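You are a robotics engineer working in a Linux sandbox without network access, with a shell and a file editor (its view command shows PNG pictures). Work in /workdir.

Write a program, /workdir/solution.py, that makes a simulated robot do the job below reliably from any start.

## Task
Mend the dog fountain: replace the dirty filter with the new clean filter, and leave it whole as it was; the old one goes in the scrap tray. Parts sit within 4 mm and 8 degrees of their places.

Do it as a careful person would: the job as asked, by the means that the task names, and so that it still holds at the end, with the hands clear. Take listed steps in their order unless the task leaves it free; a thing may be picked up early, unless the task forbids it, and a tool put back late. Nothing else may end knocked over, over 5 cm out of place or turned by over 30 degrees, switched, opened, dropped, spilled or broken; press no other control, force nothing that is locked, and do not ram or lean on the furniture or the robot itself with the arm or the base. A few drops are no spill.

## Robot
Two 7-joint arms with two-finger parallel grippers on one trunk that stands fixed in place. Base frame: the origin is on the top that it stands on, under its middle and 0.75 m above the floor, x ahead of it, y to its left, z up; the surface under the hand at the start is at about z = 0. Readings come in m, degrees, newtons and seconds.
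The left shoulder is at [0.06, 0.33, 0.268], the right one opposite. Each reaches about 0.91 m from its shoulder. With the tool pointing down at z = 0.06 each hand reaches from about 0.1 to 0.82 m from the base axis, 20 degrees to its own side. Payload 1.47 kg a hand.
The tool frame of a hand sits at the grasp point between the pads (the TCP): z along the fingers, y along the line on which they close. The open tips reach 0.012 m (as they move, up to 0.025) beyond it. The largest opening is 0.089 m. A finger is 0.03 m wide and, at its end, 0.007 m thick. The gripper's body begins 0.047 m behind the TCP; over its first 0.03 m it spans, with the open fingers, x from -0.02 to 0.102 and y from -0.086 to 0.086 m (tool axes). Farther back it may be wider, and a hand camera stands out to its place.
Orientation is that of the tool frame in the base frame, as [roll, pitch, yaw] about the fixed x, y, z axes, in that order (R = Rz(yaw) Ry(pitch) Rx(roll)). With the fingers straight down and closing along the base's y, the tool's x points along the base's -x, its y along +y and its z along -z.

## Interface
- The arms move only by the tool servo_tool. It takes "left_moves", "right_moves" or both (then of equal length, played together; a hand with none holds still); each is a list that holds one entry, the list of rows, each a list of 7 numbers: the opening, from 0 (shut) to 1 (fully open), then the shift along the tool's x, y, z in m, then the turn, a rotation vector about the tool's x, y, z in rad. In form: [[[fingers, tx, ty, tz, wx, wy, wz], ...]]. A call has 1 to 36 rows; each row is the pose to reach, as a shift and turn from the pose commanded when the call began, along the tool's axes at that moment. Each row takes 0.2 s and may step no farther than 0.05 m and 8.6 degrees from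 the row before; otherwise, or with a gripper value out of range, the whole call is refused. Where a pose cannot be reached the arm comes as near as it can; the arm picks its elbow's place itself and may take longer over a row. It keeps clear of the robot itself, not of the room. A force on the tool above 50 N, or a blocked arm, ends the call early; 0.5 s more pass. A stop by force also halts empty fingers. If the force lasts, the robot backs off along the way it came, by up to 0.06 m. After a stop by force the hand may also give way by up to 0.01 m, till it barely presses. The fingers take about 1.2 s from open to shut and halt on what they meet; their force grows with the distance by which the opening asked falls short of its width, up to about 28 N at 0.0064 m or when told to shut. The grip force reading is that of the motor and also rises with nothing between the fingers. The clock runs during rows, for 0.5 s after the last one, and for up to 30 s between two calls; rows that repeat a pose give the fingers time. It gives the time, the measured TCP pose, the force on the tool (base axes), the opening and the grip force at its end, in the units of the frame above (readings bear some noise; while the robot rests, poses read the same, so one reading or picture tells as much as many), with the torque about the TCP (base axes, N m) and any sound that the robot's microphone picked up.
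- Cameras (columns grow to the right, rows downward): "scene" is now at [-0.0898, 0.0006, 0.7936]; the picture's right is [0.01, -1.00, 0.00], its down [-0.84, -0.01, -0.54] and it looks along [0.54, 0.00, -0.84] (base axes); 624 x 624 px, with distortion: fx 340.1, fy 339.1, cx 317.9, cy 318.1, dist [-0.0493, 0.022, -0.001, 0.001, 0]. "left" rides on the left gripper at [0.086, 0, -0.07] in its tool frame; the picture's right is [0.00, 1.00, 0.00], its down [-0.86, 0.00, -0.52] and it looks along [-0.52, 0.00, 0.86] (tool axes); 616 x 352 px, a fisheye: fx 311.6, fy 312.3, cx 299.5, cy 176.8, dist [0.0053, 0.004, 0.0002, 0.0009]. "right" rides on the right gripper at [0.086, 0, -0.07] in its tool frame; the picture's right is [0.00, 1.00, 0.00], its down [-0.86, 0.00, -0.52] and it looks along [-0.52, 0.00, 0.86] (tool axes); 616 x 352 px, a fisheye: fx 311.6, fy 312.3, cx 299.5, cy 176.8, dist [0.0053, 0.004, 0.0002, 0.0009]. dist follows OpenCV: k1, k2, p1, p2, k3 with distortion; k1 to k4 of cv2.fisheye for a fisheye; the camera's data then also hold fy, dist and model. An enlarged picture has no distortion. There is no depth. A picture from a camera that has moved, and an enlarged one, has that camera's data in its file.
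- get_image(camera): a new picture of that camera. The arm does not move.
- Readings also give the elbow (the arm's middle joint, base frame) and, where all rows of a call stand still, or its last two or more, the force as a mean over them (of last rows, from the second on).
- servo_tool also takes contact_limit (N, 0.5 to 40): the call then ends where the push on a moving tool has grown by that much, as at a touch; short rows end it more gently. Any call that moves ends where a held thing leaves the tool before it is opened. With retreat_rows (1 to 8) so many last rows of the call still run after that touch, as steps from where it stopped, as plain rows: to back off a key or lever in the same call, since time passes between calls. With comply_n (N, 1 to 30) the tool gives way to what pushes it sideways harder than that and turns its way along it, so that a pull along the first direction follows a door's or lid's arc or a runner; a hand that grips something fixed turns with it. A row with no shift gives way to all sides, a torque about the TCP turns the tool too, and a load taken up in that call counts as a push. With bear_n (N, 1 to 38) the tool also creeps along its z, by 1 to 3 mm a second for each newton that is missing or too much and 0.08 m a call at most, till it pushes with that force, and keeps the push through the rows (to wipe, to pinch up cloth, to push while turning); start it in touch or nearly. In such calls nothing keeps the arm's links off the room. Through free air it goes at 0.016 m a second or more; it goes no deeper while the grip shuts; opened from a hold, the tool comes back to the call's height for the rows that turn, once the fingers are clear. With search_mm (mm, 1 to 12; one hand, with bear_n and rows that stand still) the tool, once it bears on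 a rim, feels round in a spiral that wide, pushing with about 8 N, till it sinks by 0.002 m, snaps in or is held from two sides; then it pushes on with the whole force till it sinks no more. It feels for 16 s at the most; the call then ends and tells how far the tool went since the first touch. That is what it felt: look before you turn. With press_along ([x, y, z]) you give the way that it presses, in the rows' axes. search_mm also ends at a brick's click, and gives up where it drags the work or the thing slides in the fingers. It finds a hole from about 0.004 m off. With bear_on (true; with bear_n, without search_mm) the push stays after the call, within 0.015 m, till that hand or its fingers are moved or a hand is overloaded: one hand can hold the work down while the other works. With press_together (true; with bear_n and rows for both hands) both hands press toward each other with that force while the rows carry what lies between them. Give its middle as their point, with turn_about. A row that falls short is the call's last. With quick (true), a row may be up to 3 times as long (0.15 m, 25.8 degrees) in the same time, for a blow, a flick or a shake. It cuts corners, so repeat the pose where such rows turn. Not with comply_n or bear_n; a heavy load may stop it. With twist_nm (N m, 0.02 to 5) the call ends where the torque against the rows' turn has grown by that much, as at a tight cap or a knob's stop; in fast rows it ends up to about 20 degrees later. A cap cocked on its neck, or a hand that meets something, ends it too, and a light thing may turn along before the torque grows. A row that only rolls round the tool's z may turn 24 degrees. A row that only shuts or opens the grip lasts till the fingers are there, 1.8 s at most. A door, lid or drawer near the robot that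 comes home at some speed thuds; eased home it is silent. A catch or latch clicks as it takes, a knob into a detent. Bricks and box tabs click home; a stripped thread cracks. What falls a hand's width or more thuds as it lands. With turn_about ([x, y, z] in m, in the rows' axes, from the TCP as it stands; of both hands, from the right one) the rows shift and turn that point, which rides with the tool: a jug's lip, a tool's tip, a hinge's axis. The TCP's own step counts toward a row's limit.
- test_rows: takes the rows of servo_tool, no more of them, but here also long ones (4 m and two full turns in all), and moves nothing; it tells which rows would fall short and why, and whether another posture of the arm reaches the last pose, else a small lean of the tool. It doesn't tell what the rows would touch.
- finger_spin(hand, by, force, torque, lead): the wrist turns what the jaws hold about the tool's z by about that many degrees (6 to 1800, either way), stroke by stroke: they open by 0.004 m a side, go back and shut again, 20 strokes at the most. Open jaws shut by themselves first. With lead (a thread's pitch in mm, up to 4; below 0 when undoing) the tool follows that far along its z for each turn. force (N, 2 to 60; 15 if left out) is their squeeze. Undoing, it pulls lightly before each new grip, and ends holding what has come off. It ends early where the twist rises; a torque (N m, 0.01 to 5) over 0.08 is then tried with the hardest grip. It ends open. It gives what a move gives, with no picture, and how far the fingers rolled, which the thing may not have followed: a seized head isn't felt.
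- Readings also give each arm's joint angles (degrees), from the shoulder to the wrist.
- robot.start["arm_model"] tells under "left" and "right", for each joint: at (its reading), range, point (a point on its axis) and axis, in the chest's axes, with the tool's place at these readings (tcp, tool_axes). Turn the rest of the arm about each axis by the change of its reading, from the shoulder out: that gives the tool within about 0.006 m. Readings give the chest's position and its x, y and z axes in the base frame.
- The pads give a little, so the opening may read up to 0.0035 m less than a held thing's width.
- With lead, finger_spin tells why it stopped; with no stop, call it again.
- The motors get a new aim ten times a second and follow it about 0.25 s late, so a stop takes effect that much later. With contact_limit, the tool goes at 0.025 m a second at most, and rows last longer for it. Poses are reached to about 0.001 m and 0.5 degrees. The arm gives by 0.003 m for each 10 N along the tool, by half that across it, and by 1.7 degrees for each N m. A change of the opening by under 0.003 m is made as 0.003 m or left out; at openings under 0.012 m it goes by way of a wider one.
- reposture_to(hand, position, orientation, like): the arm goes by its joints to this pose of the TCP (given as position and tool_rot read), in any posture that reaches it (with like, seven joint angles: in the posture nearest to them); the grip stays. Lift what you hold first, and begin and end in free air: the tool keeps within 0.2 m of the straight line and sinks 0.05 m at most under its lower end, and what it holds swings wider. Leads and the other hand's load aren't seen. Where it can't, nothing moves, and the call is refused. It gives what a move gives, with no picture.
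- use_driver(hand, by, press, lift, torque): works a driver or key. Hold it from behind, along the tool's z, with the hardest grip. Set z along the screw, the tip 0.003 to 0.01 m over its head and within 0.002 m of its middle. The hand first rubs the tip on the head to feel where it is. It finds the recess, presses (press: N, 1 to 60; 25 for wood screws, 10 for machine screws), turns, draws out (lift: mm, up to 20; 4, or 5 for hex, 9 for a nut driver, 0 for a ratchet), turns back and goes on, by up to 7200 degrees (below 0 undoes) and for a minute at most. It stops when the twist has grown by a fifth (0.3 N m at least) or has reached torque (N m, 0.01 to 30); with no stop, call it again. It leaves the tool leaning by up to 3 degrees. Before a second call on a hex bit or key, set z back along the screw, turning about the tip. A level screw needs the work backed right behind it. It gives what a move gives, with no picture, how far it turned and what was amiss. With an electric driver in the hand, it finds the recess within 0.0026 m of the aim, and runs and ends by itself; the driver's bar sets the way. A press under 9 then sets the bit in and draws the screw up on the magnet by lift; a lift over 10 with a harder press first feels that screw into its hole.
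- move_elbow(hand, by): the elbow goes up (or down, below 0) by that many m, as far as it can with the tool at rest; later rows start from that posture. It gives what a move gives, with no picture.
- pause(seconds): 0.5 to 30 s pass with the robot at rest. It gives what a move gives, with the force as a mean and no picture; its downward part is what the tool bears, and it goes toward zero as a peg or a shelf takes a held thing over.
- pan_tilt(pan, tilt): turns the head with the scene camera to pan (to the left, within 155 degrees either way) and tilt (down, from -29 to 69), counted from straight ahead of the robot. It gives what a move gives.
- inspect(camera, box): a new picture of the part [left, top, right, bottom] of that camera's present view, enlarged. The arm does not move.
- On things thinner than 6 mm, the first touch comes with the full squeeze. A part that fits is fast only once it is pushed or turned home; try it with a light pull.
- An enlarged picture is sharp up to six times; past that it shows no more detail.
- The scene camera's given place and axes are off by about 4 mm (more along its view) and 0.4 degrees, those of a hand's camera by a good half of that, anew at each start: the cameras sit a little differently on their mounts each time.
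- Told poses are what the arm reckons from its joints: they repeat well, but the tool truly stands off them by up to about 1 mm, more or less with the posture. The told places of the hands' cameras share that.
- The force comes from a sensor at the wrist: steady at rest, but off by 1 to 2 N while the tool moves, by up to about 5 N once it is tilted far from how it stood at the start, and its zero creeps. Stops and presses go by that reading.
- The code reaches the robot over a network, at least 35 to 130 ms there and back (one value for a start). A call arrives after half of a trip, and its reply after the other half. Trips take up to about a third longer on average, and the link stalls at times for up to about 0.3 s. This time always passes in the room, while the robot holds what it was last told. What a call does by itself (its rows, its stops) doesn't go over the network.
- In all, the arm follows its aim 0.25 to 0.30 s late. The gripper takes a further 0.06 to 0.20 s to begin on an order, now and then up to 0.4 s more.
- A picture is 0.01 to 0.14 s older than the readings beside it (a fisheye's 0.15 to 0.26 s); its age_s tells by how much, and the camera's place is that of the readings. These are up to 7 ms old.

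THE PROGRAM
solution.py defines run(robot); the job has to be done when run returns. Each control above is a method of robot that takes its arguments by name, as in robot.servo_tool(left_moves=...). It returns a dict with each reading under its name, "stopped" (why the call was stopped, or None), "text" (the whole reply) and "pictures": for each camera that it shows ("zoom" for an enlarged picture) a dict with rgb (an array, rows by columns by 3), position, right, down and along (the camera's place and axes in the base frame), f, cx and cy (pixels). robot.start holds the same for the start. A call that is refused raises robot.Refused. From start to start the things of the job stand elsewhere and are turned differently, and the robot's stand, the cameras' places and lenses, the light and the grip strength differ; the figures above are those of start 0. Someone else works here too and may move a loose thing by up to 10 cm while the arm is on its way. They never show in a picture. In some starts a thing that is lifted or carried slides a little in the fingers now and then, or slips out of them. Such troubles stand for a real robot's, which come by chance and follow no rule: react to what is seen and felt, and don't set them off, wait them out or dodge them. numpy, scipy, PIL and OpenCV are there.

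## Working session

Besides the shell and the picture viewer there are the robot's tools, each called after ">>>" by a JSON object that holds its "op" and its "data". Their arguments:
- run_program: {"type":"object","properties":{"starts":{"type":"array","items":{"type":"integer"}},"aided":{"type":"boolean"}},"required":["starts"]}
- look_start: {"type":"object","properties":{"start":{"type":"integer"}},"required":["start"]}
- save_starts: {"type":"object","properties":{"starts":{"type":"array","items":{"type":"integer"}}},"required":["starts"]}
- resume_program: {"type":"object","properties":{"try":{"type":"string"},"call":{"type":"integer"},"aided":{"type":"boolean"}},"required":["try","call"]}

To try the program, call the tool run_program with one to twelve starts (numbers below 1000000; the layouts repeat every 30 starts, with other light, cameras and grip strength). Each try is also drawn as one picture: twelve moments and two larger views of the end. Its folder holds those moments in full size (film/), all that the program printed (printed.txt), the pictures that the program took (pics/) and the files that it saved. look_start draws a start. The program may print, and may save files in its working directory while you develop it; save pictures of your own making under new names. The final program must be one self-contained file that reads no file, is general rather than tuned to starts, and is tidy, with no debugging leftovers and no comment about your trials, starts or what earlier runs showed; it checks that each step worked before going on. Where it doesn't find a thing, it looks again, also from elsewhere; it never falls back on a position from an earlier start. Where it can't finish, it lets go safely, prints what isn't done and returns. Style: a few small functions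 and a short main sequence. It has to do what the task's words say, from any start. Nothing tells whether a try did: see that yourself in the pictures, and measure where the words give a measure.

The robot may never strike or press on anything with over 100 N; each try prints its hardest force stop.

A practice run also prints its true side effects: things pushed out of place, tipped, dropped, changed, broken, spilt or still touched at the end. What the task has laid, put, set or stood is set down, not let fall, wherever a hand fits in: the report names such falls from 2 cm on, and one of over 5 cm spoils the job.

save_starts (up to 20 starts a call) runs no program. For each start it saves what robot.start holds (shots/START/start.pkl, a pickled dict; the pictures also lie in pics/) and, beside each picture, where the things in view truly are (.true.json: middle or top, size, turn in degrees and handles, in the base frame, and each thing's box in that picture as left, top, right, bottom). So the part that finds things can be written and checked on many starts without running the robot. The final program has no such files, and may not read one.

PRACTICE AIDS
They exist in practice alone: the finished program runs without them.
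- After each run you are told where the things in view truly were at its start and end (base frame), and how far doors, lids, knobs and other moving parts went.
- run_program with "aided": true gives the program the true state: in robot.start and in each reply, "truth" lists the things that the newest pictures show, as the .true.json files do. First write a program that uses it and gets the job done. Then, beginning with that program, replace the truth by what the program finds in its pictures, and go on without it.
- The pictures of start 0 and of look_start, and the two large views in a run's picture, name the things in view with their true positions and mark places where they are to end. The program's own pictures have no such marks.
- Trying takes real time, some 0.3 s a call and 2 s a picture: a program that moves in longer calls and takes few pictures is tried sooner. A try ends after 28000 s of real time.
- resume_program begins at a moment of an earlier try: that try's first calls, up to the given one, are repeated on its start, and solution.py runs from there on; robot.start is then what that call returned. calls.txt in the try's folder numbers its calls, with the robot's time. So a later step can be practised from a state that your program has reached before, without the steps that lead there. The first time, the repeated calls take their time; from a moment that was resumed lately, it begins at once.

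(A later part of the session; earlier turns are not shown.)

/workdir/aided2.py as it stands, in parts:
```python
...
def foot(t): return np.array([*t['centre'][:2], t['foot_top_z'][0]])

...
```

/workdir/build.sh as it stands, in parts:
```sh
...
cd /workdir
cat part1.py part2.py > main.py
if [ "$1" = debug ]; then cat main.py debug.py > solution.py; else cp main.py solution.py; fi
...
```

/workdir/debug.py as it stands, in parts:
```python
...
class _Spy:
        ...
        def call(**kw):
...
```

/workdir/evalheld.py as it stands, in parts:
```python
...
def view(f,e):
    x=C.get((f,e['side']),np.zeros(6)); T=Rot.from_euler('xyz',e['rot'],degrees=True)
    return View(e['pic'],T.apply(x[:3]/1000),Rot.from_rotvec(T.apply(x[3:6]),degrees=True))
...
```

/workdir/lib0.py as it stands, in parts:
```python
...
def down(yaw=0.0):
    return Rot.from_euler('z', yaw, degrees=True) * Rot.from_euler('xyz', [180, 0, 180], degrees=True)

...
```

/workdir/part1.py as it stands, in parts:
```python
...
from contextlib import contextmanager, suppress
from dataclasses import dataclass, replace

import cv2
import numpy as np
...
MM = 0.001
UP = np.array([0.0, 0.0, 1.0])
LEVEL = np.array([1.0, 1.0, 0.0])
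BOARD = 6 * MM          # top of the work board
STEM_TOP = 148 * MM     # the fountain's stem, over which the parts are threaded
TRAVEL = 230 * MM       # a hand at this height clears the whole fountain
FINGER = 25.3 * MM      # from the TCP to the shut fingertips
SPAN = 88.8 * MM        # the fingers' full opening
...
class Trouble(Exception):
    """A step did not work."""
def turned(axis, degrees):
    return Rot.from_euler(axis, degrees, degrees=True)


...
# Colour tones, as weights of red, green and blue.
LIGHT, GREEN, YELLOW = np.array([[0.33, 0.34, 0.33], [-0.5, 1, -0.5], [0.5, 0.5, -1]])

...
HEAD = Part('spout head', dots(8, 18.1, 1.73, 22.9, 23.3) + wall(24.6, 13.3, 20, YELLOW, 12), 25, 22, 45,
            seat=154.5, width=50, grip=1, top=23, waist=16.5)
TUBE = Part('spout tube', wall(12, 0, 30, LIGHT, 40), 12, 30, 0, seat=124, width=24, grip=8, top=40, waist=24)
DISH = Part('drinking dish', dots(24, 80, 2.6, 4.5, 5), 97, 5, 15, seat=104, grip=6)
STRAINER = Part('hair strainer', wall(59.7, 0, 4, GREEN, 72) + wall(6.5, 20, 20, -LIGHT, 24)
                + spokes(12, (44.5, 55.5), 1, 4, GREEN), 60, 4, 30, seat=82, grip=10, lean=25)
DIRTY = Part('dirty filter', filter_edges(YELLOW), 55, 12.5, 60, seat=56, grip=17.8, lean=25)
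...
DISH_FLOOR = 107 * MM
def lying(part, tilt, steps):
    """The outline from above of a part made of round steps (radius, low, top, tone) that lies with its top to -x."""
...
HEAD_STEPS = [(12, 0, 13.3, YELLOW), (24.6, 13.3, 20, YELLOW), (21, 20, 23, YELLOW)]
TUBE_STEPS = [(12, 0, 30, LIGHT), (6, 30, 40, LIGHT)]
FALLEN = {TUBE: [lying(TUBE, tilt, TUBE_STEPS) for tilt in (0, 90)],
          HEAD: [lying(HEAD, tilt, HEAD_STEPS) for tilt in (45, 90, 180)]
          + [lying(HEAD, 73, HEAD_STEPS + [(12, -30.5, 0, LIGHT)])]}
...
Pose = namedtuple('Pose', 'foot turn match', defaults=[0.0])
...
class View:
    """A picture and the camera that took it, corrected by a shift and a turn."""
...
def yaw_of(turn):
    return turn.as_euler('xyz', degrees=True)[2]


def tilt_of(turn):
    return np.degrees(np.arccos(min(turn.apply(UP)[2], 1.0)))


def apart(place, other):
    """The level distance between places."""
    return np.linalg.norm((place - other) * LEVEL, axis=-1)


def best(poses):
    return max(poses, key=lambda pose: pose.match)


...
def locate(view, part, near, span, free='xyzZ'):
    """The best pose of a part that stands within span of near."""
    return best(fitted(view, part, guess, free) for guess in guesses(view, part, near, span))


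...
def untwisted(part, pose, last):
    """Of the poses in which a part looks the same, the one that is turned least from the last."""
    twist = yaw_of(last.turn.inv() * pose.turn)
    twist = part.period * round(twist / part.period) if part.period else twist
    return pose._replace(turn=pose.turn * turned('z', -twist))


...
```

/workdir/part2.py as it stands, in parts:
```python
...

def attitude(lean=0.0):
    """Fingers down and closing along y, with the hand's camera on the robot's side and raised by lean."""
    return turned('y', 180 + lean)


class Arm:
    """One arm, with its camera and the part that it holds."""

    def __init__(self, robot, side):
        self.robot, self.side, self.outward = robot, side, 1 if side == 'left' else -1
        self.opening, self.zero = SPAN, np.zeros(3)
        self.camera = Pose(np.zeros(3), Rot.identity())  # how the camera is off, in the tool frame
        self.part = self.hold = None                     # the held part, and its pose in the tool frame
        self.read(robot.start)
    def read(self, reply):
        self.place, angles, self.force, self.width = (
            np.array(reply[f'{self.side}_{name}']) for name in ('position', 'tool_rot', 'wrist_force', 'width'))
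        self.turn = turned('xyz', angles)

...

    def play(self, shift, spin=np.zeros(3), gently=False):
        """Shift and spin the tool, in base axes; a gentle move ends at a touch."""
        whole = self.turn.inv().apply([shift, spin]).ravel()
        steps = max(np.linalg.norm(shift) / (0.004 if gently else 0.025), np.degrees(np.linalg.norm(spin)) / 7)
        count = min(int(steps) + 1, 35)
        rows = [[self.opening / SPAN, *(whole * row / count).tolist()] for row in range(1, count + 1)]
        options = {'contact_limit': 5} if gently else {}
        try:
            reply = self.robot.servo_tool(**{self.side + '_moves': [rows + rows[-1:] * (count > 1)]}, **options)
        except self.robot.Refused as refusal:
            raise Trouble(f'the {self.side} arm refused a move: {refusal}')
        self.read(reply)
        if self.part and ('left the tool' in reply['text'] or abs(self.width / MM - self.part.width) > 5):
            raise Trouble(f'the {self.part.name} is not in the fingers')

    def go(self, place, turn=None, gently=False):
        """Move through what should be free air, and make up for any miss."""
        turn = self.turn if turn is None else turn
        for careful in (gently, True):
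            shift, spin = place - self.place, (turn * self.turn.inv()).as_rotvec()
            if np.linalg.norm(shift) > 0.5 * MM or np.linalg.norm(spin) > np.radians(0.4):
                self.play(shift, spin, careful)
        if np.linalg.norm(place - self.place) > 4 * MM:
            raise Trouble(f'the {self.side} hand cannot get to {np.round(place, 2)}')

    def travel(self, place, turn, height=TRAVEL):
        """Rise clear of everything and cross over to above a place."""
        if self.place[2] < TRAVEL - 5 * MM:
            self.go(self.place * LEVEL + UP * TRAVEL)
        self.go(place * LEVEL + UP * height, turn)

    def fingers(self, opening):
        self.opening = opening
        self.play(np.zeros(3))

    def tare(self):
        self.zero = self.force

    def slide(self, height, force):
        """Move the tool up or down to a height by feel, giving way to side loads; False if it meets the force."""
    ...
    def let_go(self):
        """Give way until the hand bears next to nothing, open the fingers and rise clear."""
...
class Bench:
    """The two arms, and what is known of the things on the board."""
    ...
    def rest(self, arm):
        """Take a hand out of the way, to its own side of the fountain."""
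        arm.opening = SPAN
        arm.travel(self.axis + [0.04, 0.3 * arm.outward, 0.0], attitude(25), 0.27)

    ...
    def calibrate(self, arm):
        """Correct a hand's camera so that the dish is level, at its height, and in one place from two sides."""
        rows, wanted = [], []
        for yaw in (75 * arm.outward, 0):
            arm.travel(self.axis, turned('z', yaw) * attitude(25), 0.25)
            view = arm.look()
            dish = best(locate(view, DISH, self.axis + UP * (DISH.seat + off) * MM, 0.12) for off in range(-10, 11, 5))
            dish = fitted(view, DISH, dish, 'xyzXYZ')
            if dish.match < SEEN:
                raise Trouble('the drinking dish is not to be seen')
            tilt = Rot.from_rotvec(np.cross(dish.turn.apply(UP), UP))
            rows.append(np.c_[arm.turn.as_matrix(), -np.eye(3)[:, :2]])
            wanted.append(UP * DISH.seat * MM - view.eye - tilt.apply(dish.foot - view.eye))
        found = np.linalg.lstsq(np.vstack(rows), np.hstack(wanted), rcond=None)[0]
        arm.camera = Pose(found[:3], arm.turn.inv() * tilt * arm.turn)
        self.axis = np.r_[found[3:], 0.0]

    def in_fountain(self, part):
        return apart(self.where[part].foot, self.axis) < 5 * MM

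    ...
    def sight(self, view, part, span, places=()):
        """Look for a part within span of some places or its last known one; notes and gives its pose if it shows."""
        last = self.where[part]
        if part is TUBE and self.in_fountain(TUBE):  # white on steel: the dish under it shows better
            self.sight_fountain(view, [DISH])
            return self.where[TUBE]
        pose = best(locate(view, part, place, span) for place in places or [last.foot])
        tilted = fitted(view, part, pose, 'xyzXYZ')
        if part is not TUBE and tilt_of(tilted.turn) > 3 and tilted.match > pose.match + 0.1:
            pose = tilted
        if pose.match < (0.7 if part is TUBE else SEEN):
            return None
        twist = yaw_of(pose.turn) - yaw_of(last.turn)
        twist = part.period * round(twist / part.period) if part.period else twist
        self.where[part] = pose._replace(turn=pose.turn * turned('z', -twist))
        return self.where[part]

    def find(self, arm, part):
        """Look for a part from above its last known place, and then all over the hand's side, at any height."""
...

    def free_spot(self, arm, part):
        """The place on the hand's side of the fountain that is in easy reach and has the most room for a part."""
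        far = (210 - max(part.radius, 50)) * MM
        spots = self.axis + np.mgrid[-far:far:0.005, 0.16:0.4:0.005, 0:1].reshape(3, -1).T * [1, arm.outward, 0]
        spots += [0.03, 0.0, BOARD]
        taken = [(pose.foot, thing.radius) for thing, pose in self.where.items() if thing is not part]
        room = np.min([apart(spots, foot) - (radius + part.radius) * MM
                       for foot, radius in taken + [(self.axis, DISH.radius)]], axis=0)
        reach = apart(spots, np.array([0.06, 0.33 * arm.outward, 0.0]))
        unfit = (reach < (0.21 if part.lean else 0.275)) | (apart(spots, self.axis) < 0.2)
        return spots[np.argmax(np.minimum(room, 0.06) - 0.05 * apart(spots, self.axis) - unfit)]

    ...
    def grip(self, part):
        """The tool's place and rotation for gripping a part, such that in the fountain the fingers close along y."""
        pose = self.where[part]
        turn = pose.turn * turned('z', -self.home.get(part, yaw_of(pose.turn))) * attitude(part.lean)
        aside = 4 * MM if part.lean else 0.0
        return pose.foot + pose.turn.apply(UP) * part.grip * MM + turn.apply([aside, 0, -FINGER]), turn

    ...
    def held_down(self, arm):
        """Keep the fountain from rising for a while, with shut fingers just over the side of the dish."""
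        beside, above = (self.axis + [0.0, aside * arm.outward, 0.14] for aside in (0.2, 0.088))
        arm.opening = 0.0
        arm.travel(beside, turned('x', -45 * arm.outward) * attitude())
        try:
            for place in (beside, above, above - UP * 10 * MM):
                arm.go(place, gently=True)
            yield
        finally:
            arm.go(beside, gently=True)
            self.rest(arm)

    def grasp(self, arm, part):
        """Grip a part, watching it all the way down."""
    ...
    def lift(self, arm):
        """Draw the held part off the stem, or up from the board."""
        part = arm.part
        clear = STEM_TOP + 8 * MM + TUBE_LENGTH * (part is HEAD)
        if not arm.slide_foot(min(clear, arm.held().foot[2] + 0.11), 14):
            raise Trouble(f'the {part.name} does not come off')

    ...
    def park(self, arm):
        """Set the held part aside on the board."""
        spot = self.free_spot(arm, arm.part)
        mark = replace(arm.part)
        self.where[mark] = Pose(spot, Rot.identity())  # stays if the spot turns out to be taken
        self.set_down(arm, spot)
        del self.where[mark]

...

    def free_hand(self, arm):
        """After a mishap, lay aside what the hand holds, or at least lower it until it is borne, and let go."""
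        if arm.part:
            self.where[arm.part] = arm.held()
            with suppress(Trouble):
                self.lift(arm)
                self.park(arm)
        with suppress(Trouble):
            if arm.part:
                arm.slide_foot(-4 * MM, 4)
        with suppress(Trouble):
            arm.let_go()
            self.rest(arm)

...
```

```bash
cd /workdir && python - <<'E'
s=open('part1.py').read()
s=s.replace("LIGHT, GREEN, YELLOW = np.array([[0.33, 0.34, 0.33], [-0.5, 1, -0.5], [0.5, 0.5, -1]])",
"LIGHT, GREEN, YELLOW, WARM = np.array([[0.33, 0.34, 0.33], [-0.5, 1, -0.5], [0.5, 0.5, -1], [2, 0, -2]])")
s=s.replace('''TUBE_STEPS = [(12, 0, 30, LIGHT), (6, 30, 40, LIGHT)]
FALLEN = {TUBE: [lying(TUBE, tilt, TUBE_STEPS) for tilt in (0, 90)],
''','''FALLEN = {TUBE: [lying(TUBE, tilt, [(12, 0, 30, tone), (6, 30, 40, tone)]) for tilt in (0, 90) for tone in (LIGHT, WARM)],
''')
open('part1.py','w').write(s)

s=open('part2.py').read()
s=s.replace('''def attitude(lean=0.0):
    """Fingers down and closing along y, with the hand's camera on the robot's side and raised by lean."""
    return turned('y', 180 + lean)
''','''def attitude(lean=0.0, yaw=0.0):
    """Fingers down and closing along y, the hand's camera on the robot's side and raised by lean; then turned by yaw."""
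    return turned('yz', [180 + lean, yaw])


def hand_points(place, turn, opening):
    """Points all through a hand: its fingers, body, camera and plug as boxes (x from, x to, y, z from, z to; mm)."""
    boxes = [(-16, 16, opening / 2 + 10, -25, 25), (-25, 32, 70, -150, -25), (32, 112, 16, -110, -55),
             (-57, -25, 22, -130, -80)]
    points = np.hstack([np.mgrid[x0:x1:7j, -y:y:11j, z0:z1:7j].reshape(3, -1) for x0, x1, y, z0, z1 in boxes])
    return place + turn.apply(points.T * MM)
''')
s=s.replace('''            self.go(self.place * LEVEL + UP * TRAVEL)
        self.go(place * LEVEL + UP * height, turn)
''','''            self.go(self.place * LEVEL + UP * TRAVEL)
        swing = self.winding(turn) - self.winding(self.turn)
        for _ in range(2 * (abs(swing) > 90)):
            self.go(self.place, turned('z', swing / 2) * self.turn)
        self.go(place * LEVEL + UP * height, turn)

    def winding(self, turn):
        """The yaw of the tool, counted the way round that the wrist can go."""
        x, y, _ = turn.apply([0, 1, 0])
        return ((np.degrees(np.arctan2(-x, y)) * self.outward + 40) % 360 - 40) * self.outward
''')
s=s.replace("turned('z', yaw) * attitude(25), 0.25)","attitude(25, yaw), 0.25)")
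s=s.replace('''        twist = yaw_of(pose.turn) - yaw_of(last.turn)
        twist = part.period * round(twist / part.period) if part.period else twist
        self.where[part] = pose._replace(turn=pose.turn * turned('z', -twist))
''','''        self.where[part] = untwisted(part, pose, Pose(last.foot, turned('z', yaw_of(last.turn))))
''')
s=s.replace('''            arm.go(beside, gently=True)
            self.rest(arm)
''','''            arm.go(arm.place + UP * 10 * MM)
            arm.go(beside, gently=True)
            self.rest(arm)
''')
s=s.replace('''    def free_spot(self, arm, part):
        """The place on the hand's side of the fountain that is in easy reach and has the most room for a part."""
''','''    def free_spot(self, arm, part, nearest):
        """The place on the hand's side that has the most room for a part, no nearer to the shoulder than given."""
''')
s=s.replace("unfit = (reach < (0.21 if part.lean else 0.275)) | (apart(spots, self.axis) < 0.2)","unfit = (reach < nearest) | (apart(spots, self.axis) < 0.2)")
s=s.replace("spot = self.free_spot(arm, arm.part)","spot = self.free_spot(arm, arm.part, 0.21 if arm.part.lean else 0.275)")
s=s.replace('''    def free_hand(self, arm):''','''    # Mishaps.

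    def clashes(self, part, place, turn, width):
        """How many points of a hand that is open for a part would be in other things, or low beyond the board."""
        points = hand_points(place, turn, width + 16)
        things = [(pose.foot, thing.radius + 4, max(pose.foot[2] + thing.face * MM, 0.036))
                  for thing, pose in self.where.items() if thing is not part] + [(self.axis, 18, STEM_TOP)]
        inside = [(apart(points, foot) < radius * MM) & (points[:, 2] < top) for foot, radius, top in things]
        return np.sum(inside + [(points[:, 0] > self.axis[0] + 0.25) & (points[:, 2] < 0.12)])

    def pinches(self, part):
        """The ways to pick up a part as it lies, best first: place, turn, width, lean, and the swing that rights it."""
        pose = self.where[part]
        top, tilt = pose.turn.apply(UP), tilt_of(pose.turn)
        yaws = np.degrees(np.arctan2(-top[1], -top[0])) + np.arange(0, 360, 180 if 20 < tilt < 160 else 30)
        swing = min(tilt, 100)
        ways = [(yaw, part.width, -0.35 * swing, swing) for yaw in yaws[:1 if tilt < 160 else None]]
        for lean in (0, 25, 45):
            ways += [(yaw, part.width, lean, 0) for yaw in yaws]
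            ways += [(yaw + 90, TUBE.top, lean, 0) for yaw in yaws if part is TUBE and tilt > 20]
        pinches = []
        for yaw, width, lean, swing in ways:
            turn = attitude(lean, yaw)
            place = pose.foot + top * part.waist * MM - turn.apply([-lean / 5 * MM, 0, FINGER - 9 * MM])
            floor = DISH_FLOOR if pose.foot[2] > 0.1 else BOARD
            place[2] += max(floor + 2 * MM - hand_points(place, turn, width)[:, 2].min(), 0)
            pinches.append((place, turn, width, lean, swing))
        return sorted(pinches, key=lambda pinch: self.clashes(part, *pinch[:3]))

    def shift(self, arm, part, place, turn, width, lean, swing):
        """Pinch a part, swing it toward upright, and set it down by feel where there is room."""
        before = place - turn.apply(UP) * 50 * MM
        arm.opening = (width + 16) * MM
        arm.travel(before, turn)
        arm.go(before, gently=True)
        arm.go(place, gently=True)
        arm.fingers(0.0)
        spot = self.free_spot(arm, part, 0.38) + UP * 30 * MM
        yaw = min(arm.outward * np.array([135, 90, 180, 0, 270]), key=lambda yaw: sum(
            self.clashes(part, spot, attitude(pitch, yaw), width) for pitch in (lean + swing, -35 * (not swing))))
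        with suppress(Trouble):
            arm.go(before, gently=True)
            arm.travel(spot, attitude(lean + swing, yaw))
            arm.go(spot + UP * 40 * MM, gently=True)
        arm.tare()
        while arm.place[2] > BOARD and arm.slide(arm.place[2] - 10 * MM, 4):
            self.where[part] = Pose(arm.place * LEVEL + UP * BOARD, Rot.identity())
        arm.let_go()

    def free_hand(self, arm):''')
open('part2.py','w').write(s)
E
cat > t_fall2.py <<'E'

def run(robot):
    import pickle, time, traceback
    np.set_printoptions(linewidth=200, suppress=True, precision=1)
    rng = np.random.default_rng(int(time.time()))
    log = []
    bench = Bench(robot); a = bench.left
    def truth(name):
        r = robot.get_image(camera='left')
        return {t['name']: t for t in r['truth']}.get(name), r
    bench.axis = np.array([0.336, Y0, 0.0])
    a.opening = 0.0
    for p in (DISH, STRAINER, DIRTY) + (TUBE,) * (PART is HEAD): bench.where[p] = Pose(bench.axis + UP * p.seat * MM, Rot.identity())
    for p, f in OTHERS.items(): bench.where[p] = Pose(np.array(f), Rot.identity())
    part = PART; bench.home[part] = 0
    try:
      for k in range(DROPS):
        # the part is in the hand
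        a.part = None
        aim = np.array([rng.uniform(0.36, 0.5), Y0 + rng.uniform(0.02, 0.3), 0]); h = 0.23 if apart(aim, bench.axis) < 0.2 else rng.uniform(0.1, 0.23)
        a.travel(aim, attitude(rng.uniform(-8, 8)), h); a.opening = a.width + 0.012; a.play(np.r_[rng.normal(0, 0.015, 2), 0]); robot.pause(seconds=3)
        print('DROP', k, aim * 1000, round(h, 2))
        for rnd in range(5):
            a.opening = SPAN; a.travel(aim, attitude(25), 0.3)
            t, r = truth(part.name)
            if not t: print('lost'); return
            c = np.array(t['centre']); aim = c * LEVEL; print('  at', c * 1000, 'tilt', t['tilt'], 'yaw', t['yaw'], 'foot', t['foot_top_z'])
            views = []
            for off, lean, z in (((0, 0, 0), 25, 0.27), ((0, 0.1, 0), 25, 0.23), ((0, 0, 0), 0, 0.23)):
                with suppress(Trouble): a.travel(aim + off, attitude(lean), z)
                t, r = truth(part.name); views.append(View(r['pictures']['left']))
                log.append(dict(tag=f'{k}.{rnd}', side='left', pic=r['pictures']['left'], truth={t['name']: t for t in r['truth']}))
            t = log[-3]['truth'][part.name]; c = np.array(t['centre'])
            floor = aim + UP * (DISH_FLOOR if c[2] > 0.1 else BOARD)
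            if t['tilt'] < 10:
                bench.where[part] = Pose(c * LEVEL + UP * t['foot_top_z'][0], Rot.identity())
                if c[2] < 0.1 and not bench.clashes(part, *bench.grip(part), part.width):
                    bench.grasp(a, part); bench.lift(a); break
            else:
                shapes = [s for s in FALLEN[part] if abs(s.tilt - t['tilt']) < 12]
                if not shapes: print('odd tilt'); return
                sh, pose = max(((s, locate(v, s, floor + UP * s.seat * MM, 0.04, 'xyZ')) for s in shapes for v in views[1:]), key=lambda x: x[1].match)
                bench.where[part] = pose._replace(turn=pose.turn * turned('y', -sh.tilt))
                print('   seen', sh.tilt, pose.foot * 1000, round(yaw_of(pose.turn)), round(pose.match, 2))
            pinch = bench.pinches(part)[0]
            print('   pinch', pinch[0] * 1000, round(a.winding(pinch[1])), pinch[2:], 'clash', bench.clashes(part, *pinch[:3]))
            try: bench.shift(a, part, *pinch); print('   put', a.place * 1000, round(a.winding(a.turn)))
            except Trouble as e: print('   TROUBLE', e, a.place * 1000); bench.free_hand(a)
            aim = bench.where[part].foot * LEVEL
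        else: return
    except Exception: print(traceback.format_exc()[-600:])
    finally: pickle.dump(log, open('log.pkl', 'wb'))
E
(cat part1.py part2.py; echo "Y0, PART, DROPS, OTHERS = 0.0, TUBE, 6, {HEAD: (0.477, 0.159, 0.006), CLEAN: (0.373, 0.256, 0.006)}"; cat t_fall2.py) > solution.py; python -c "import solution"
```

```text
(no output)
```

>>> {"op": "resume_program", "data": {"try": "runs/027_start36", "call": 153, "aided": true}}

```text
start 36: the program ran to its end; ended at 729 s after 414 calls; force stops 0; side effects: none; picture: runs/030_start36/film.png
truly, at the start (base frame, m): clean filter middle [0.373, 0.256, 0.019], turned -88.0 degrees; drinking dish middle [0.336, 0.0, 0.114], turned -90.0 degrees; spout tube middle [0.336, 0.0, 0.144], turned -90.0 degrees; spout head middle [0.336, 0.0, 0.166], turned -90.0 degrees; fountain scrap top [0.436, -0.36, 0.01], turned -90.0 degrees; dog fountain middle [0.336, 0.0, 0.077], turned -90.0 degrees; grey work board middle [0.366, 0.0, 0.003], turned -90.0 degrees; scrap tray middle [0.436, -0.36, 0.019], turned -90.0 degrees
truly, at the end (base frame, m): clean filter middle [0.373, 0.256, 0.019], turned -88.0 degrees; drinking dish middle [0.336, 0.0, 0.114], turned -90.0 degrees; spout tube middle [0.5, 0.234, 0.026], turned 109.0 degrees; spout head middle [0.477, 0.159, 0.018], turned -90.0 degrees; fountain scrap top [0.436, -0.36, 0.01], turned -90.0 degrees; folded green t-shirt middle [0.705, 0.34, 0.01], turned 89.0 degrees; folded purple t-shirt middle [0.715, 0.345, 0.031], turned 91.0 degrees; scrap tray middle [0.436, -0.36, 0.019], turned -90.0 degrees; grey work board middle [0.366, 0.0, 0.003], turned -90.0 degrees; dog fountain middle [0.336, 0.0, 0.077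], turned -90.0 degrees; yellow t-shirt middle [0.692, -0.01, 0.031], its own corners (two of the hem, then the upper outer ends) [[0.771, -0.005, 0.001], [0.699, -0.013, 0.001], [0.644, 0.089, 0.001], [0.747, -0.086, 0.001]], the middle of its top edge [0.608, 0.013, 0.005], 20% lying open; dog fountain leaflet middle [0.75, -0.357, 0.133], turned -92.0 degrees
DROP 0 [476.5  54.6   0. ] 0.23
  at [603.  72.  12.] tilt 94 yaw -119.0 foot [-0.005, 0.03]
   seen 90 [619.  64.  18.] -25 0.69
   pinch [592.5  76.2  37. ] 155 (24, 45, 0) clash 420
   put [501.4 253.7  84.6] 270
  at [588.  74.  12.] tilt 88 yaw -112.0 foot [-0.005, 0.028]
   seen 90 [603.8  65.8  18. ] -28 0.74
   pinch [578.   79.3  37. ] 152 (24, 45, 0) clash 191
   put [501.2 254.9 107.5] 270
  at [492. 267.  18.] tilt 88 yaw 173.0 foot [0.001, 0.034]
   seen 90 [492.  287.4  18. ] 87 0.93
   pinch [490.8 263.5  34.3] 87 (24, 0, 0) clash 0
   put [500.9 254.2  82.1] 270
  at [507. 310.  18.] tilt 88 yaw -15.0 foot [0.001, 0.034]
   seen 90 [501.4 290.3  18. ] -102 0.95
   pinch [506.2 313.8  34.3] 258 (24, 0, 0) clash 0
   put [501.1 255.5  85.1] 270
  at [501. 251.  18.] tilt 88 yaw -3.0 foot [0.001, 0.034]
   seen 90 [500.7 230.7  18. ] -89 0.93
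   pinch [500.2 257.9  37.7] 271 (24, np.float64(-31.499999999999996), np.float64(90.0)) clash 0
   put [500.9 254.7  83. ] 90
```

```bash
cd /workdir && python - <<'E'
s=open('part2.py').read()
a=s.index('    def pinches'); b=s.index('    def free_hand')
s=s[:a]+'''    def pinches(self, part):
        """The ways to pick up a part as it lies; those with room come first, and of them those that right it best."""
        pose = self.where[part]
        top, tilt = pose.turn.apply(UP), tilt_of(pose.turn)
        heading = np.degrees(np.arctan2(-top[1], -top[0]))
        ways = [(heading + yaw, part.width) for yaw in range(0, 360, 180 if 20 < tilt < 160 else 30)]
        ways += [(heading + yaw, TUBE.top) for yaw in (90, 270) if part is TUBE and tilt > 20]
        pinches = []
        for lean, (yaw, width) in product((0, -10, 25, -35, 45), ways):
            turn = attitude(lean, yaw)
            place = pose.foot + top * part.waist * MM - turn.apply([-lean / 5 * MM, 0, FINGER - 9 * MM])
            place[2] += max(self.floor(pose.foot)[2] + 2 * MM - hand_points(place, turn, width)[:, 2].min(), 0)
            left, end = min((tilt_of(attitude(end) * turn.inv() * pose.turn), end) for end in range(-35, 66, 2))
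            pinches.append(Pinch(self.clashes(part, place, turn, width), left // 4, place, turn, width, end))
        return sorted(pinches, key=lambda pinch: pinch[:2])

    def shift(self, arm, part, pinch):
        """Pinch a part, swing it toward upright, and set it down by feel where there is room."""
        before = pinch.place - pinch.turn.apply(UP) * 50 * MM
        arm.opening = (pinch.width + 16) * MM
        arm.travel(before, pinch.turn)
        arm.go(before, gently=True)
        arm.go(pinch.place, gently=True)
        arm.fingers(0.0)
        spot = self.free_spot(arm, part, 0.38) + UP * 30 * MM
        turns = [attitude(pinch.lean, yaw * arm.outward) for yaw in (135, 90, 180, 0)]
        with suppress(Trouble):
            arm.go(before, gently=True)
            arm.travel(spot, min(turns, key=lambda turn: self.clashes(part, spot, turn, pinch.width)))
            arm.go(spot + UP * 40 * MM, gently=True)
        arm.tare()
        self.where[part] = Pose(self.floor(arm.place), Rot.identity())
        while arm.place[2] > BOARD and arm.slide(arm.place[2] - 10 * MM, 4):
            pass
        arm.let_go()

'''+s[b:]
s=s.replace('''    def in_fountain(self, part):''','''    def floor(self, place):
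        """The point under a place on the dish, the board or the table."""
        on_dish = apart(place, self.axis) < DISH.radius * MM and place[2] > DISH_FLOOR - 10 * MM
        on_board = np.all(abs(place - self.axis - [0.03, 0, 0])[:2] < [0.2, 0.46])
        return place * LEVEL + UP * (DISH_FLOOR if on_dish else BOARD * on_board)

    def in_fountain(self, part):''')
s=s.replace('''class Arm:''','''# A way to pick up a fallen part: how much is in the way, the tilt that it will be left with, the tool's place and
# rotation, the part's width, and the lean at which it is set down.
Pinch = namedtuple('Pinch', 'clashes tilt place turn width lean')


class Arm:''')
open('part2.py','w').write(s)
s=open('part1.py').read()
s=s.replace("from dataclasses import dataclass, replace\n","from dataclasses import dataclass, replace\nfrom itertools import product\n")
open('part1.py','w').write(s)
s=open('t_fall2.py').read()
s=s.replace("floor = aim + UP * (DISH_FLOOR if c[2] > 0.1 else BOARD)","floor = bench.floor(c)")
s=s.replace("pinch[0] * 1000, round(a.winding(pinch[1])), pinch[2:], 'clash', bench.clashes(part, *pinch[:3]))","pinch.place * 1000, round(a.winding(pinch.turn)), 'lean', round(tilt_of(pinch.turn * attitude().inv())), '>', pinch.lean, 'w', pinch.width, 'left', pinch.tilt * 4, 'clash', pinch.clashes)")
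s=s.replace("bench.shift(a, part, *pinch)","bench.shift(a, part, pinch)").replace("for rnd in range(5)","for rnd in range(6)")
open('t_fall2.py','w').write(s)
E
grep -n "MOVE\|slide l" runs/027_start30/debug.txt | head -8 | cut -c1-150;  grep -n "MOVE\|slide l" runs/027_start36/debug.txt | head -8 | cut -c1-150; grep -m1 "sight clean" runs/027_start30/debug.txt; grep -m1 camera runs/027_start30/debug.txt
(cat part1.py part2.py; echo "Y0, PART, DROPS, OTHERS = 0.0, TUBE, 6, {HEAD: (0.477, 0.159, 0.006), CLEAN: (0.373, 0.256, 0.006)}"; cat t_fall2.py) > solution.py; python -c "import solution"
```

```text
6:[26 44s] MOVE left spout head park
13:[53 72s]   slide l 193.5 16 True [335.9  -0.2 193.8] load [ 0.   0.1 -0.6] foot 166.6
14:[65 83s]   slide l 213.7 14 True [335.7  -0.5 214.8] load [-0.1  0.  -0.5] foot 187.6
18:[84 108s]   slide l 57.9 4 False [338.1 200.2  63.1] load [-0.2  1.1  5.5] foot 35.7
20:[91 114s] MOVE right drinking dish park
32:[146 181s] MOVE right hair strainer park
44:[205 253s] MOVE right dirty filter scrap
57:[268 332s] MOVE left clean filter fit
6:[24 37s] MOVE left spout head park
13:[55 70s]   slide l 193.5 16 True [335.4  -0.  194.1] load [ 0.  -0.1  0.1] foot 167.2
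14:[68 82s]   slide l 213.4 14 True [335.2   0.1 214.1] load [-0.2  0.1 -0.1] foot 187.2
18:[90 110s]   slide l 57.2 4 True [476.7 159.6  57. ] load [ 0.1 -0.1  0.2] foot 30.3
19:[98 117s]   slide l 26.7 4 False [476.6 159.4  32.8] load [-1.7  0.2  5.3] foot 6.1
21:[105 123s] MOVE left spout tube park
32:[140 159s]   slide l 169.3 16 True [335.2  -0.1 171.2] load [-0.1  0.2  0. ] foot 137.9
33:[153 170s]   slide l 189.3 14 True [334.8   0.1 190. ] load [ 0.1  0.1 -0.2] foot 156.7
[13 24s]   sight clean filter #3 [470.  378.    5.1] yaw -9 tilt 0.0 m 0.96 
[10 16s] camera left [-1.2 -2.6 -2.2] [-0.5 -1.5 -0.2] axis [336.2   1.    0. ]
```

>>> {"op": "resume_program", "data": {"try": "runs/027_start36", "call": 153, "aided": true}}

```text
start 36: the program ran to its end; ended at 404 s after 182 calls; force stops 0; side effects: none; picture: runs/031_start36/film.png
truly, at the start (base frame, m): clean filter middle [0.373, 0.256, 0.019], turned -88.0 degrees; drinking dish middle [0.336, 0.0, 0.114], turned -90.0 degrees; spout tube middle [0.336, 0.0, 0.144], turned -90.0 degrees; spout head middle [0.336, 0.0, 0.166], turned -90.0 degrees; fountain scrap top [0.436, -0.36, 0.01], turned -90.0 degrees; dog fountain middle [0.336, 0.0, 0.077], turned -90.0 degrees; grey work board middle [0.366, 0.0, 0.003], turned -90.0 degrees; scrap tray middle [0.436, -0.36, 0.019], turned -90.0 degrees
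truly, at the end (base frame, m): clean filter middle [0.373, 0.256, 0.019], turned -88.0 degrees; drinking dish middle [0.336, 0.0, 0.114], turned -90.0 degrees; spout tube middle [0.5, 0.27, 0.026], turned -113.0 degrees; spout head middle [0.477, 0.159, 0.018], turned -90.0 degrees; fountain scrap top [0.436, -0.36, 0.01], turned -90.0 degrees; folded green t-shirt middle [0.705, 0.34, 0.01], turned 89.0 degrees; folded purple t-shirt middle [0.715, 0.345, 0.031], turned 91.0 degrees; scrap tray middle [0.436, -0.36, 0.019], turned -90.0 degrees; grey work board middle [0.366, 0.0, 0.003], turned -90.0 degrees; dog fountain middle [0.336, 0.0, 0.077], turned -90.0 degrees; yellow t-shirt middle [0.692, -0.009, 0.032], its own corners (two of the hem, then the upper outer ends) [[0.771, -0.005, 0.001], [0.699, -0.013, 0.001], [0.643, 0.089, 0.001], [0.747, -0.086, 0.001]], the middle of its top edge [0.608, 0.013, 0.005], 21% lying open; dog fountain leaflet middle [0.75, -0.357, 0.133], turned -92.0 degrees
DROP 0 [477.6 168.6   0. ] 0.17
  at [478. 219.  18.] tilt 88 yaw 60.0 foot [0.001, 0.034]
   seen 90 [495.  209.4  18. ] -26 1.0
   pinch [473.3 219.8  34.3] 64 lean 0 > -33 w 40 left 88.0 clash 0
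   put [501.7 256.   84.6] 90
  at [501. 262.  18.] tilt 88 yaw -86.0 foot [0.001, 0.034]
   seen 90 [520.8 262.3  18. ] 0 1.0
   pinch [491.6 262.2  37. ] 180 lean 45 > -35 w 24 left 8.0 clash 0
   put [499.7 255.   90.4] 90
  at [500. 270.  26.] tilt 0 yaw -113.0 foot [0.006, 0.046]
Traceback (most recent call last):
  File "solution.py", line 810, in run
    bench.grasp(a, part); bench.lift(a); break
    ~~~~~~~~~~~^^^^^^^^^
  File "solution.py", line 566, in grasp
    raise Trouble(f'the {part.name} has moved')
<run_path>.Trouble: the spout tube has moved
```

```bash
cd /workdir && python - <<'E'
s=open('part2.py').read()
s=s.replace('''            left, end = min((tilt_of(attitude(end) * turn.inv() * pose.turn), end) for end in range(-35, 66, 2))
            pinches.append(Pinch(self.clashes(part, place, turn, width), left // 4, place, turn, width, end))
''','''            left, _, end = min((tilt_of(attitude(end) * turn.inv() * pose.turn) // 4, abs(end - lean), end)
                               for end in range(-35, 66))
            pinches.append(Pinch(self.clashes(part, place, turn, width), left, place, turn, width, end))
''')
open('part2.py','w').write(s)
s=open('t_fall2.py').read()
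s=s.replace("    bench.axis = np","    _s = bench.sight\n    def sight(view, part, span, places=()):\n        r = _s(view, part, span, places); log.append(dict(tag='s', side='left', pic=view.lens, truth={}))\n        if not r or r.match < 0.75: print('    sight', len(log) - 1, r and (r.foot * 1000, round(r.match, 2)))\n        return r\n    bench.sight = sight; a.camera = Pose(np.array(CAM[:3]) * MM, Rot.from_rotvec(np.array(CAM[3:]) / 10, degrees=True))\n    bench.axis = np")
s=s.replace("views.append(View(r['pictures']['left']))","views.append(View(r['pictures']['left'], a.turn.apply(a.camera.foot), a.turn * a.camera.turn * a.turn.inv()))")
s=s.replace("pic=r['pictures']['left'], truth=","pic=r['pictures']['left'], view=(views[-1].eye, views[-1].axes), truth=")
open('t_fall2.py','w').write(s)
E
grep -m1 camera runs/027_start36/debug.txt
(cat part1.py part2.py; echo "Y0, PART, DROPS, OTHERS, CAM = 0.0, HEAD, 7, {CLEAN: (0.470, 0.378, 0.006)}, [-1.2, -2.6, -2.2, -0.5, -1.5, -0.2]"; cat t_fall2.py) > solution.py; python -c "import solution"
```

```text
[9 15s] camera left [ 0.5  0.3 -0.6] [-1.1 -0.9 -0.5] axis [335.5   0.7   0. ]
```

>>> {"op": "resume_program", "data": {"try": "runs/027_start30", "call": 65, "aided": true}}

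```text
start 30: the program ran to its end; ended at 319 s after 161 calls; force stops 0; side effects: none; picture: runs/032_start30/film.png
truly, at the start (base frame, m): clean filter middle [0.47, 0.377, 0.019], turned 171.0 degrees; drinking dish middle [0.336, 0.0, 0.114], turned -90.0 degrees; spout tube middle [0.336, 0.0, 0.144], turned -90.0 degrees; spout head middle [0.336, 0.0, 0.166], turned -90.0 degrees; fountain scrap top [0.436, -0.36, 0.01], turned -90.0 degrees; dog fountain middle [0.336, 0.0, 0.077], turned -90.0 degrees; grey work board middle [0.366, 0.0, 0.003], turned -90.0 degrees
truly, at the end (base frame, m): clean filter middle [0.47, 0.377, 0.019], turned 171.0 degrees; drinking dish middle [0.336, 0.0, 0.114], turned -90.0 degrees; spout tube middle [0.465, 0.151, 0.026], turned -161.0 degrees; spout head middle [0.465, 0.151, 0.048], turned -161.0 degrees; fountain scrap top [0.436, -0.36, 0.01], turned -90.0 degrees; scrap tray middle [0.436, -0.36, 0.019], turned -90.0 degrees; dog fountain middle [0.336, 0.0, 0.077], turned -90.0 degrees; grey work board middle [0.366, 0.0, 0.003], turned -90.0 degrees; yellow t-shirt middle [0.692, -0.009, 0.032], its own corners (two of the hem, then the upper outer ends) [[0.771, -0.005, 0.001], [0.699, -0.013, 0.001], [0.643, 0.089, 0.001], [0.747, -0.086, 0.001]], the middle of its top edge [0.608, 0.013, 0.005], 21% lying open; folded purple t-shirt middle [0.715, 0.345, 0.031], turned 91.0 degrees; folded green t-shirt middle [0.705, 0.341, 0.01], turned 89.0 degrees; dog fountain leaflet middle [0.725, -0.354, 0.133], turned -101.0 degrees
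DROP 0 [400.8 253.2   0. ] 0.11
  at [375. 209.  29.] tilt 73 yaw -57.0 foot [-0.006, 0.065]
   seen 73 [380.4 221.8  26.4] 63 0.77
   pinch [372.3 205.5  48.1] 243 lean 25 > -32 w 50 left 12.0 clash 0
   put [456.2 160.5 113.1] 135
  at [454. 161.  48.] tilt 0 yaw 164.0 foot [0.036, 0.059]
DROP 1 [418.1 254.8   0. ] 0.11
  at [438. 208.  29.] tilt 72 yaw -165.0 foot [-0.005, 0.064]
   seen 73 [433.9 219.1  26.4] 113 0.69
   pinch [440.5 203.8  47.6] 113 lean 10 > 59 w 50 left 0.0 clash 0
   put [455.5 160.2 108.9] 135
Traceback (most recent call last):
  File "solution.py", line 803, in run
    a.opening = SPAN; a.travel(aim, attitude(25), 0.3)
                      ~~~~~~~~^^^^^^^^^^^^^^^^^^^^^^^^
  File "solution.py", line 357, in travel
    self.go(place * LEVEL + UP * height, turn)
    ~~~~~~~^^^^^^^^^^^^^^^^^^^^^^^^^^^^^^^^^^^
  File "solution.py", line 348, in go
    raise Trouble(f'the {self.side} hand cannot get to {np.round(place, 2)}')
<run_path>.Trouble: the left hand cannot get to [0.5 0.2 0.3]
```

View /workdir/runs/032_start30/film.png

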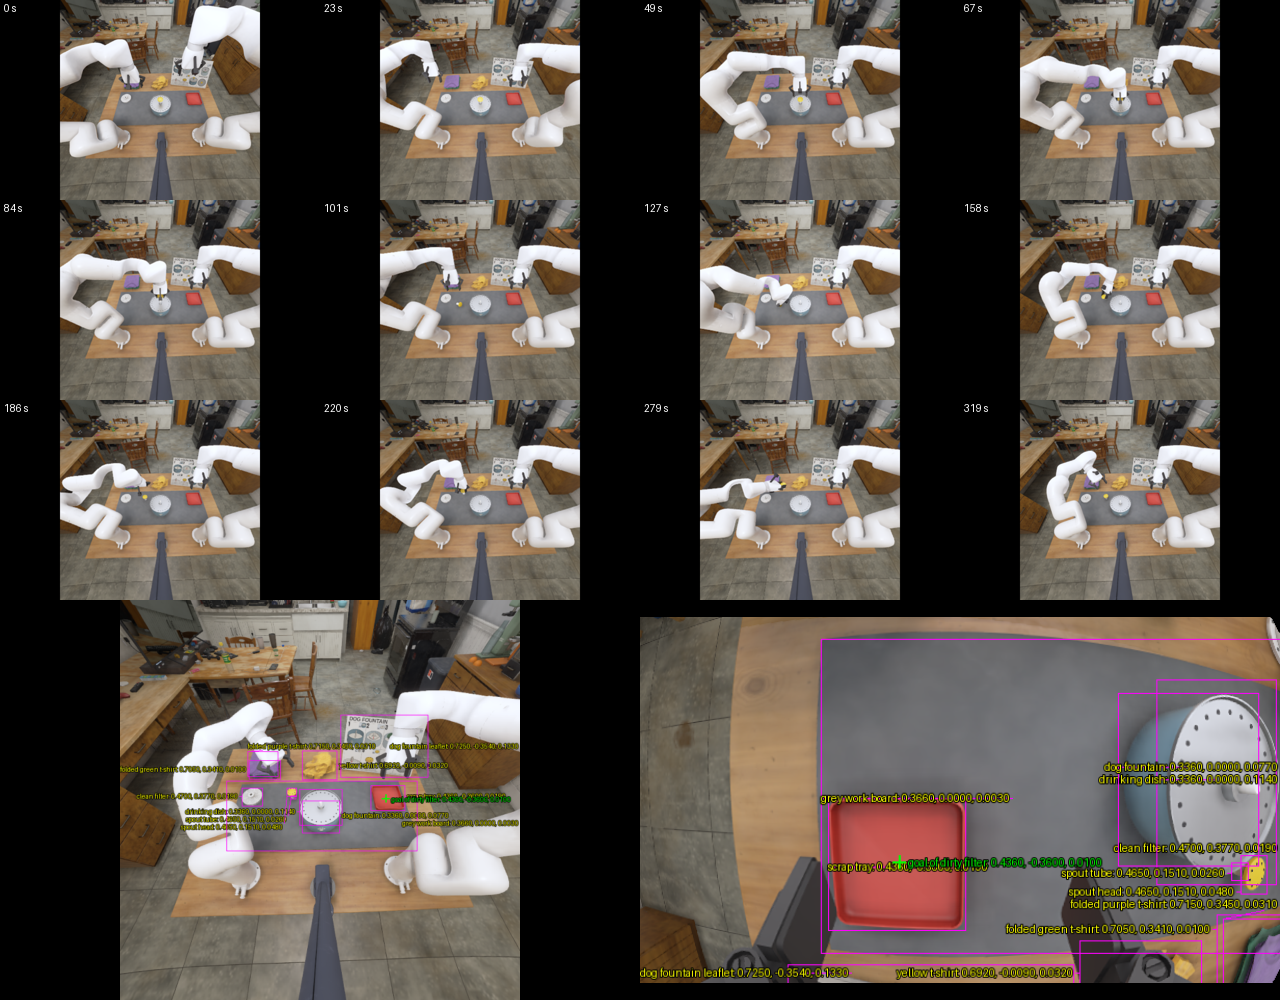

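```bash
cd /workdir && tail -8 runs/032_start30/calls.txt; ls runs/032_start30/film | tail -4
```

```text
219 310.1 s servo_tool
220 311.0 s servo_tool
221 313.8 s servo_tool
222 314.6 s servo_tool
223 316.1 s servo_tool
224 316.9 s servo_tool
225 317.7 s servo_tool
226 318.6 s servo_tool
08_186s.png
09_220s.png
10_279s.png
11_319s.png
```

```bash
cd /workdir && python - <<'E'
s=open('part2.py').read()
a=s.index("        swing = self.winding(turn)"); b=s.index("    def fingers(self")
s=s[:a]+'''        self.go(place * LEVEL + UP * height, turn)

    def reposture(self, place, turn):
        """Like travel, for wide turns: by the joints, into the posture that is nearest to the first one."""
        self.go(self.place * LEVEL + UP * 0.28)
        self.call(self.robot.reposture_to, hand=self.side, position=(place * LEVEL + UP * 0.28).tolist(),
                  orientation=turn.as_euler('xyz', degrees=True).tolist(),
                  like=list(self.robot.start[f'{self.side}_joint angles']))

'''+s[b:]
a=s.index("        options = {'contact_limit': 5}"); b=s.index("    def go(self")
s=s[:a]+'''        options = {'contact_limit': 5} if gently else {}
        self.call(self.robot.servo_tool, **{self.side + '_moves': [rows + rows[-1:] * (count > 1)]}, **options)

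'''+s[b:]
s=s.replace('''    def play(self, shift''','''    def call(self, control, **arguments):
        """Work a control that moves the arm, and check that the held part is still there."""
        try:
            reply = control(**arguments)
        except self.robot.Refused as refusal:
            raise Trouble(f'the {self.side} arm refused a move: {refusal}')
        self.read(reply)
        if self.part and ('left the tool' in reply['text'] or abs(self.width / MM - self.part.width) > 5):
            raise Trouble(f'the {self.part.name} is not in the fingers')

    def play(self, shift''')
a=s.index("    def shift(self, arm"); b=s.index("    def free_hand")
s=s[:a]+'''    def shift(self, arm, part, pinch):
        """Pinch a part, swing it toward upright, and lower it by feel where there is room."""
        before = pinch.place - pinch.turn.apply(UP) * 50 * MM
        spot = self.free_spot(arm, part, 0.38) + UP * 30 * MM
        turns = [attitude(pinch.lean, yaw * arm.outward) for yaw in (90, 135, 180, 0)]
        arm.reposture(before, pinch.turn)
        arm.fingers((pinch.width + 16) * MM)
        arm.go(before + UP * 60 * MM)
        arm.go(before, gently=True)
        arm.go(pinch.place, gently=True)
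        arm.fingers(0.0)
        with suppress(Trouble):
            arm.go(before, gently=True)
            arm.reposture(spot, min(turns, key=lambda turn: self.clashes(part, spot, turn, pinch.width)))
            arm.go(spot + UP * 100 * MM)
            arm.go(spot + UP * 40 * MM, gently=True)
        self.where[part] = Pose(self.floor(arm.place), Rot.identity())
        arm.tare()
        while arm.place[2] > BOARD and arm.slide(arm.place[2] - 10 * MM, 4):
            pass

    def awkward(self, part):
        """Whether the head or the tube lies toppled, or stands where the usual grip has no room."""
        foot, turn, _ = self.where[part]
        if tilt_of(turn) > 20:
            return True
        return not self.in_fountain(part) and (foot[2] > 0.1 or self.clashes(part, *self.grip(part), part.width) > 0)

    def retrieve(self, arm, part):
        """Stand the head or the tube upright in the open, in as many shifts as that takes."""
        failures = 0
        for _ in range(8):
            if not self.awkward(part):
                return
            try:
                self.shift(arm, part, self.pinches(part)[failures])
                failures = 0
            except Trouble:
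                failures += 1
            arm.let_go()
            arm.reposture(arm.place, attitude(25))
            self.find(arm, part)
        raise Trouble(f'the {part.name} cannot be stood up')

'''+s[b:]
open('part2.py','w').write(s)
s=open('t_fall2.py').read()
s=s.replace("try: bench.shift(a, part, pinch); print('   put', a.place * 1000, round(a.winding(a.turn)))","try: bench.shift(a, part, pinch); print('   put', a.place * 1000, round(wind(a.turn)))")
s=s.replace("a.place * 1000); bench.free_hand(a)","a.place * 1000)\n            a.let_go(); a.reposture(a.place, attitude(25))")
s=s.replace("a.winding(","wind(").replace("def run(robot):","def wind(t):\n    x, y, _ = t.apply([0, 1, 0]); return np.degrees(np.arctan2(-x, y)) % 360\n\ndef run(robot):")
open('t_fall2.py','w').write(s)
E
(cat part1.py part2.py; echo "Y0, PART, DROPS, OTHERS, CAM = 0.0, HEAD, 7, {CLEAN: (0.470, 0.378, 0.006)}, [-1.2, -2.6, -2.2, -0.5, -1.5, -0.2]"; cat t_fall2.py) > solution.py; python -c "import solution"
```

```text
(no output)
```

>>> {"op": "resume_program", "data": {"try": "runs/027_start30", "call": 65, "aided": true}}

```text
start 30: the program ran to its end; ended at 1683 s after 1686 calls; force stops 0; side effects: none; picture: runs/033_start30/film.png
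truly, at the start (base frame, m): clean filter middle [0.47, 0.377, 0.019], turned 171.0 degrees; drinking dish middle [0.336, 0.0, 0.114], turned -90.0 degrees; spout tube middle [0.336, 0.0, 0.144], turned -90.0 degrees; spout head middle [0.336, 0.0, 0.166], turned -90.0 degrees; fountain scrap top [0.436, -0.36, 0.01], turned -90.0 degrees; dog fountain middle [0.336, 0.0, 0.077], turned -90.0 degrees; grey work board middle [0.366, 0.0, 0.003], turned -90.0 degrees
truly, at the end (base frame, m): clean filter middle [0.47, 0.377, 0.019], turned 171.0 degrees; drinking dish middle [0.336, 0.0, 0.114], turned -90.0 degrees; spout tube middle [0.399, 0.166, 0.023], turned -112.0 degrees; spout head middle [0.396, 0.187, 0.029], turned -111.0 degrees; fountain scrap top [0.436, -0.36, 0.01], turned -90.0 degrees; scrap tray middle [0.436, -0.36, 0.019], turned -90.0 degrees; dog fountain middle [0.336, 0.0, 0.077], turned -90.0 degrees; grey work board middle [0.366, 0.0, 0.003], turned -90.0 degrees; dog fountain leaflet middle [0.725, -0.354, 0.133], turned -101.0 degrees; folded purple t-shirt middle [0.715, 0.345, 0.031], turned 91.0 degrees; yellow t-shirt middle [0.692, -0.009, 0.032], its own corners (two of the hem, then the upper outer ends) [[0.771, -0.005, 0.001], [0.699, -0.013, 0.001], [0.643, 0.089, 0.001], [0.747, -0.086, 0.001]], the middle of its top edge [0.608, 0.013, 0.005], 21% lying open; folded green t-shirt middle [0.705, 0.341, 0.01], turned 89.0 degrees
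DROP 0 [390.3 199.2   0. ] 0.14
  at [381. 193.  48.] tilt 0 yaw -90.0 foot [0.036, 0.059]
DROP 1 [476.8 288.5   0. ] 0.14
  at [469. 283.  48.] tilt 0 yaw -88.0 foot [0.036, 0.059]
DROP 2 [418.3  71.8   0. ] 0.23
  at [415. 134.  29.] tilt 73 yaw -113.0 foot [-0.001, 0.06]
   seen 73 [416.4 121.6  26.4] -84 0.76
   pinch [414.7 138.2  47.6] 276 lean 10 > 59 w 50 left 0.0 clash 0
   put [412.7 148.7  47.5] 276
  at [413. 144.  29.] tilt 73 yaw -112.0 foot [-0.001, 0.06]
   seen 73 [413.6 131.7  26.4] -83 0.77
   pinch [411.6 148.2  47.6] 277 lean 10 > 59 w 50 left 0.0 clash 0
   put [409.4 159.1  47.9] 277
  at [410. 155.  29.] tilt 73 yaw -112.0 foot [-0.001, 0.06]
   seen 73 [411.2 142.8  26.4] -83 0.73
   pinch [409.3 159.4  47.6] 277 lean 10 > 59 w 50 left 0.0 clash 0
   put [406.5 166.5  48. ] 277
  at [407. 163.  29.] tilt 73 yaw -112.0 foot [-0.001, 0.06]
   seen 73 [408.6 151.   26.4] -83 0.74
   pinch [406.6 167.5  47.6] 277 lean 10 > 59 w 50 left 0.0 clash 0
   put [399.8 175.6  47.4] 277
  at [400. 170.  29.] tilt 73 yaw -112.0 foot [-0.001, 0.06]
   seen 73 [400.7 158.   26.4] -83 0.76
   pinch [398.8 174.6  47.6] 277 lean 10 > 59 w 50 left 0.0 clash 0
   put [396.5 183.5  48.1] 276
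  at [396. 179.  29.] tilt 73 yaw -111.0 foot [-0.001, 0.06]
   seen 73 [397.6 166.8  26.4] -83 0.73
   pinch [395.5 183.3  47.6] 277 lean 10 > 59 w 50 left 0.0 clash 0
   put [395.4 190.6  48. ] 277
```

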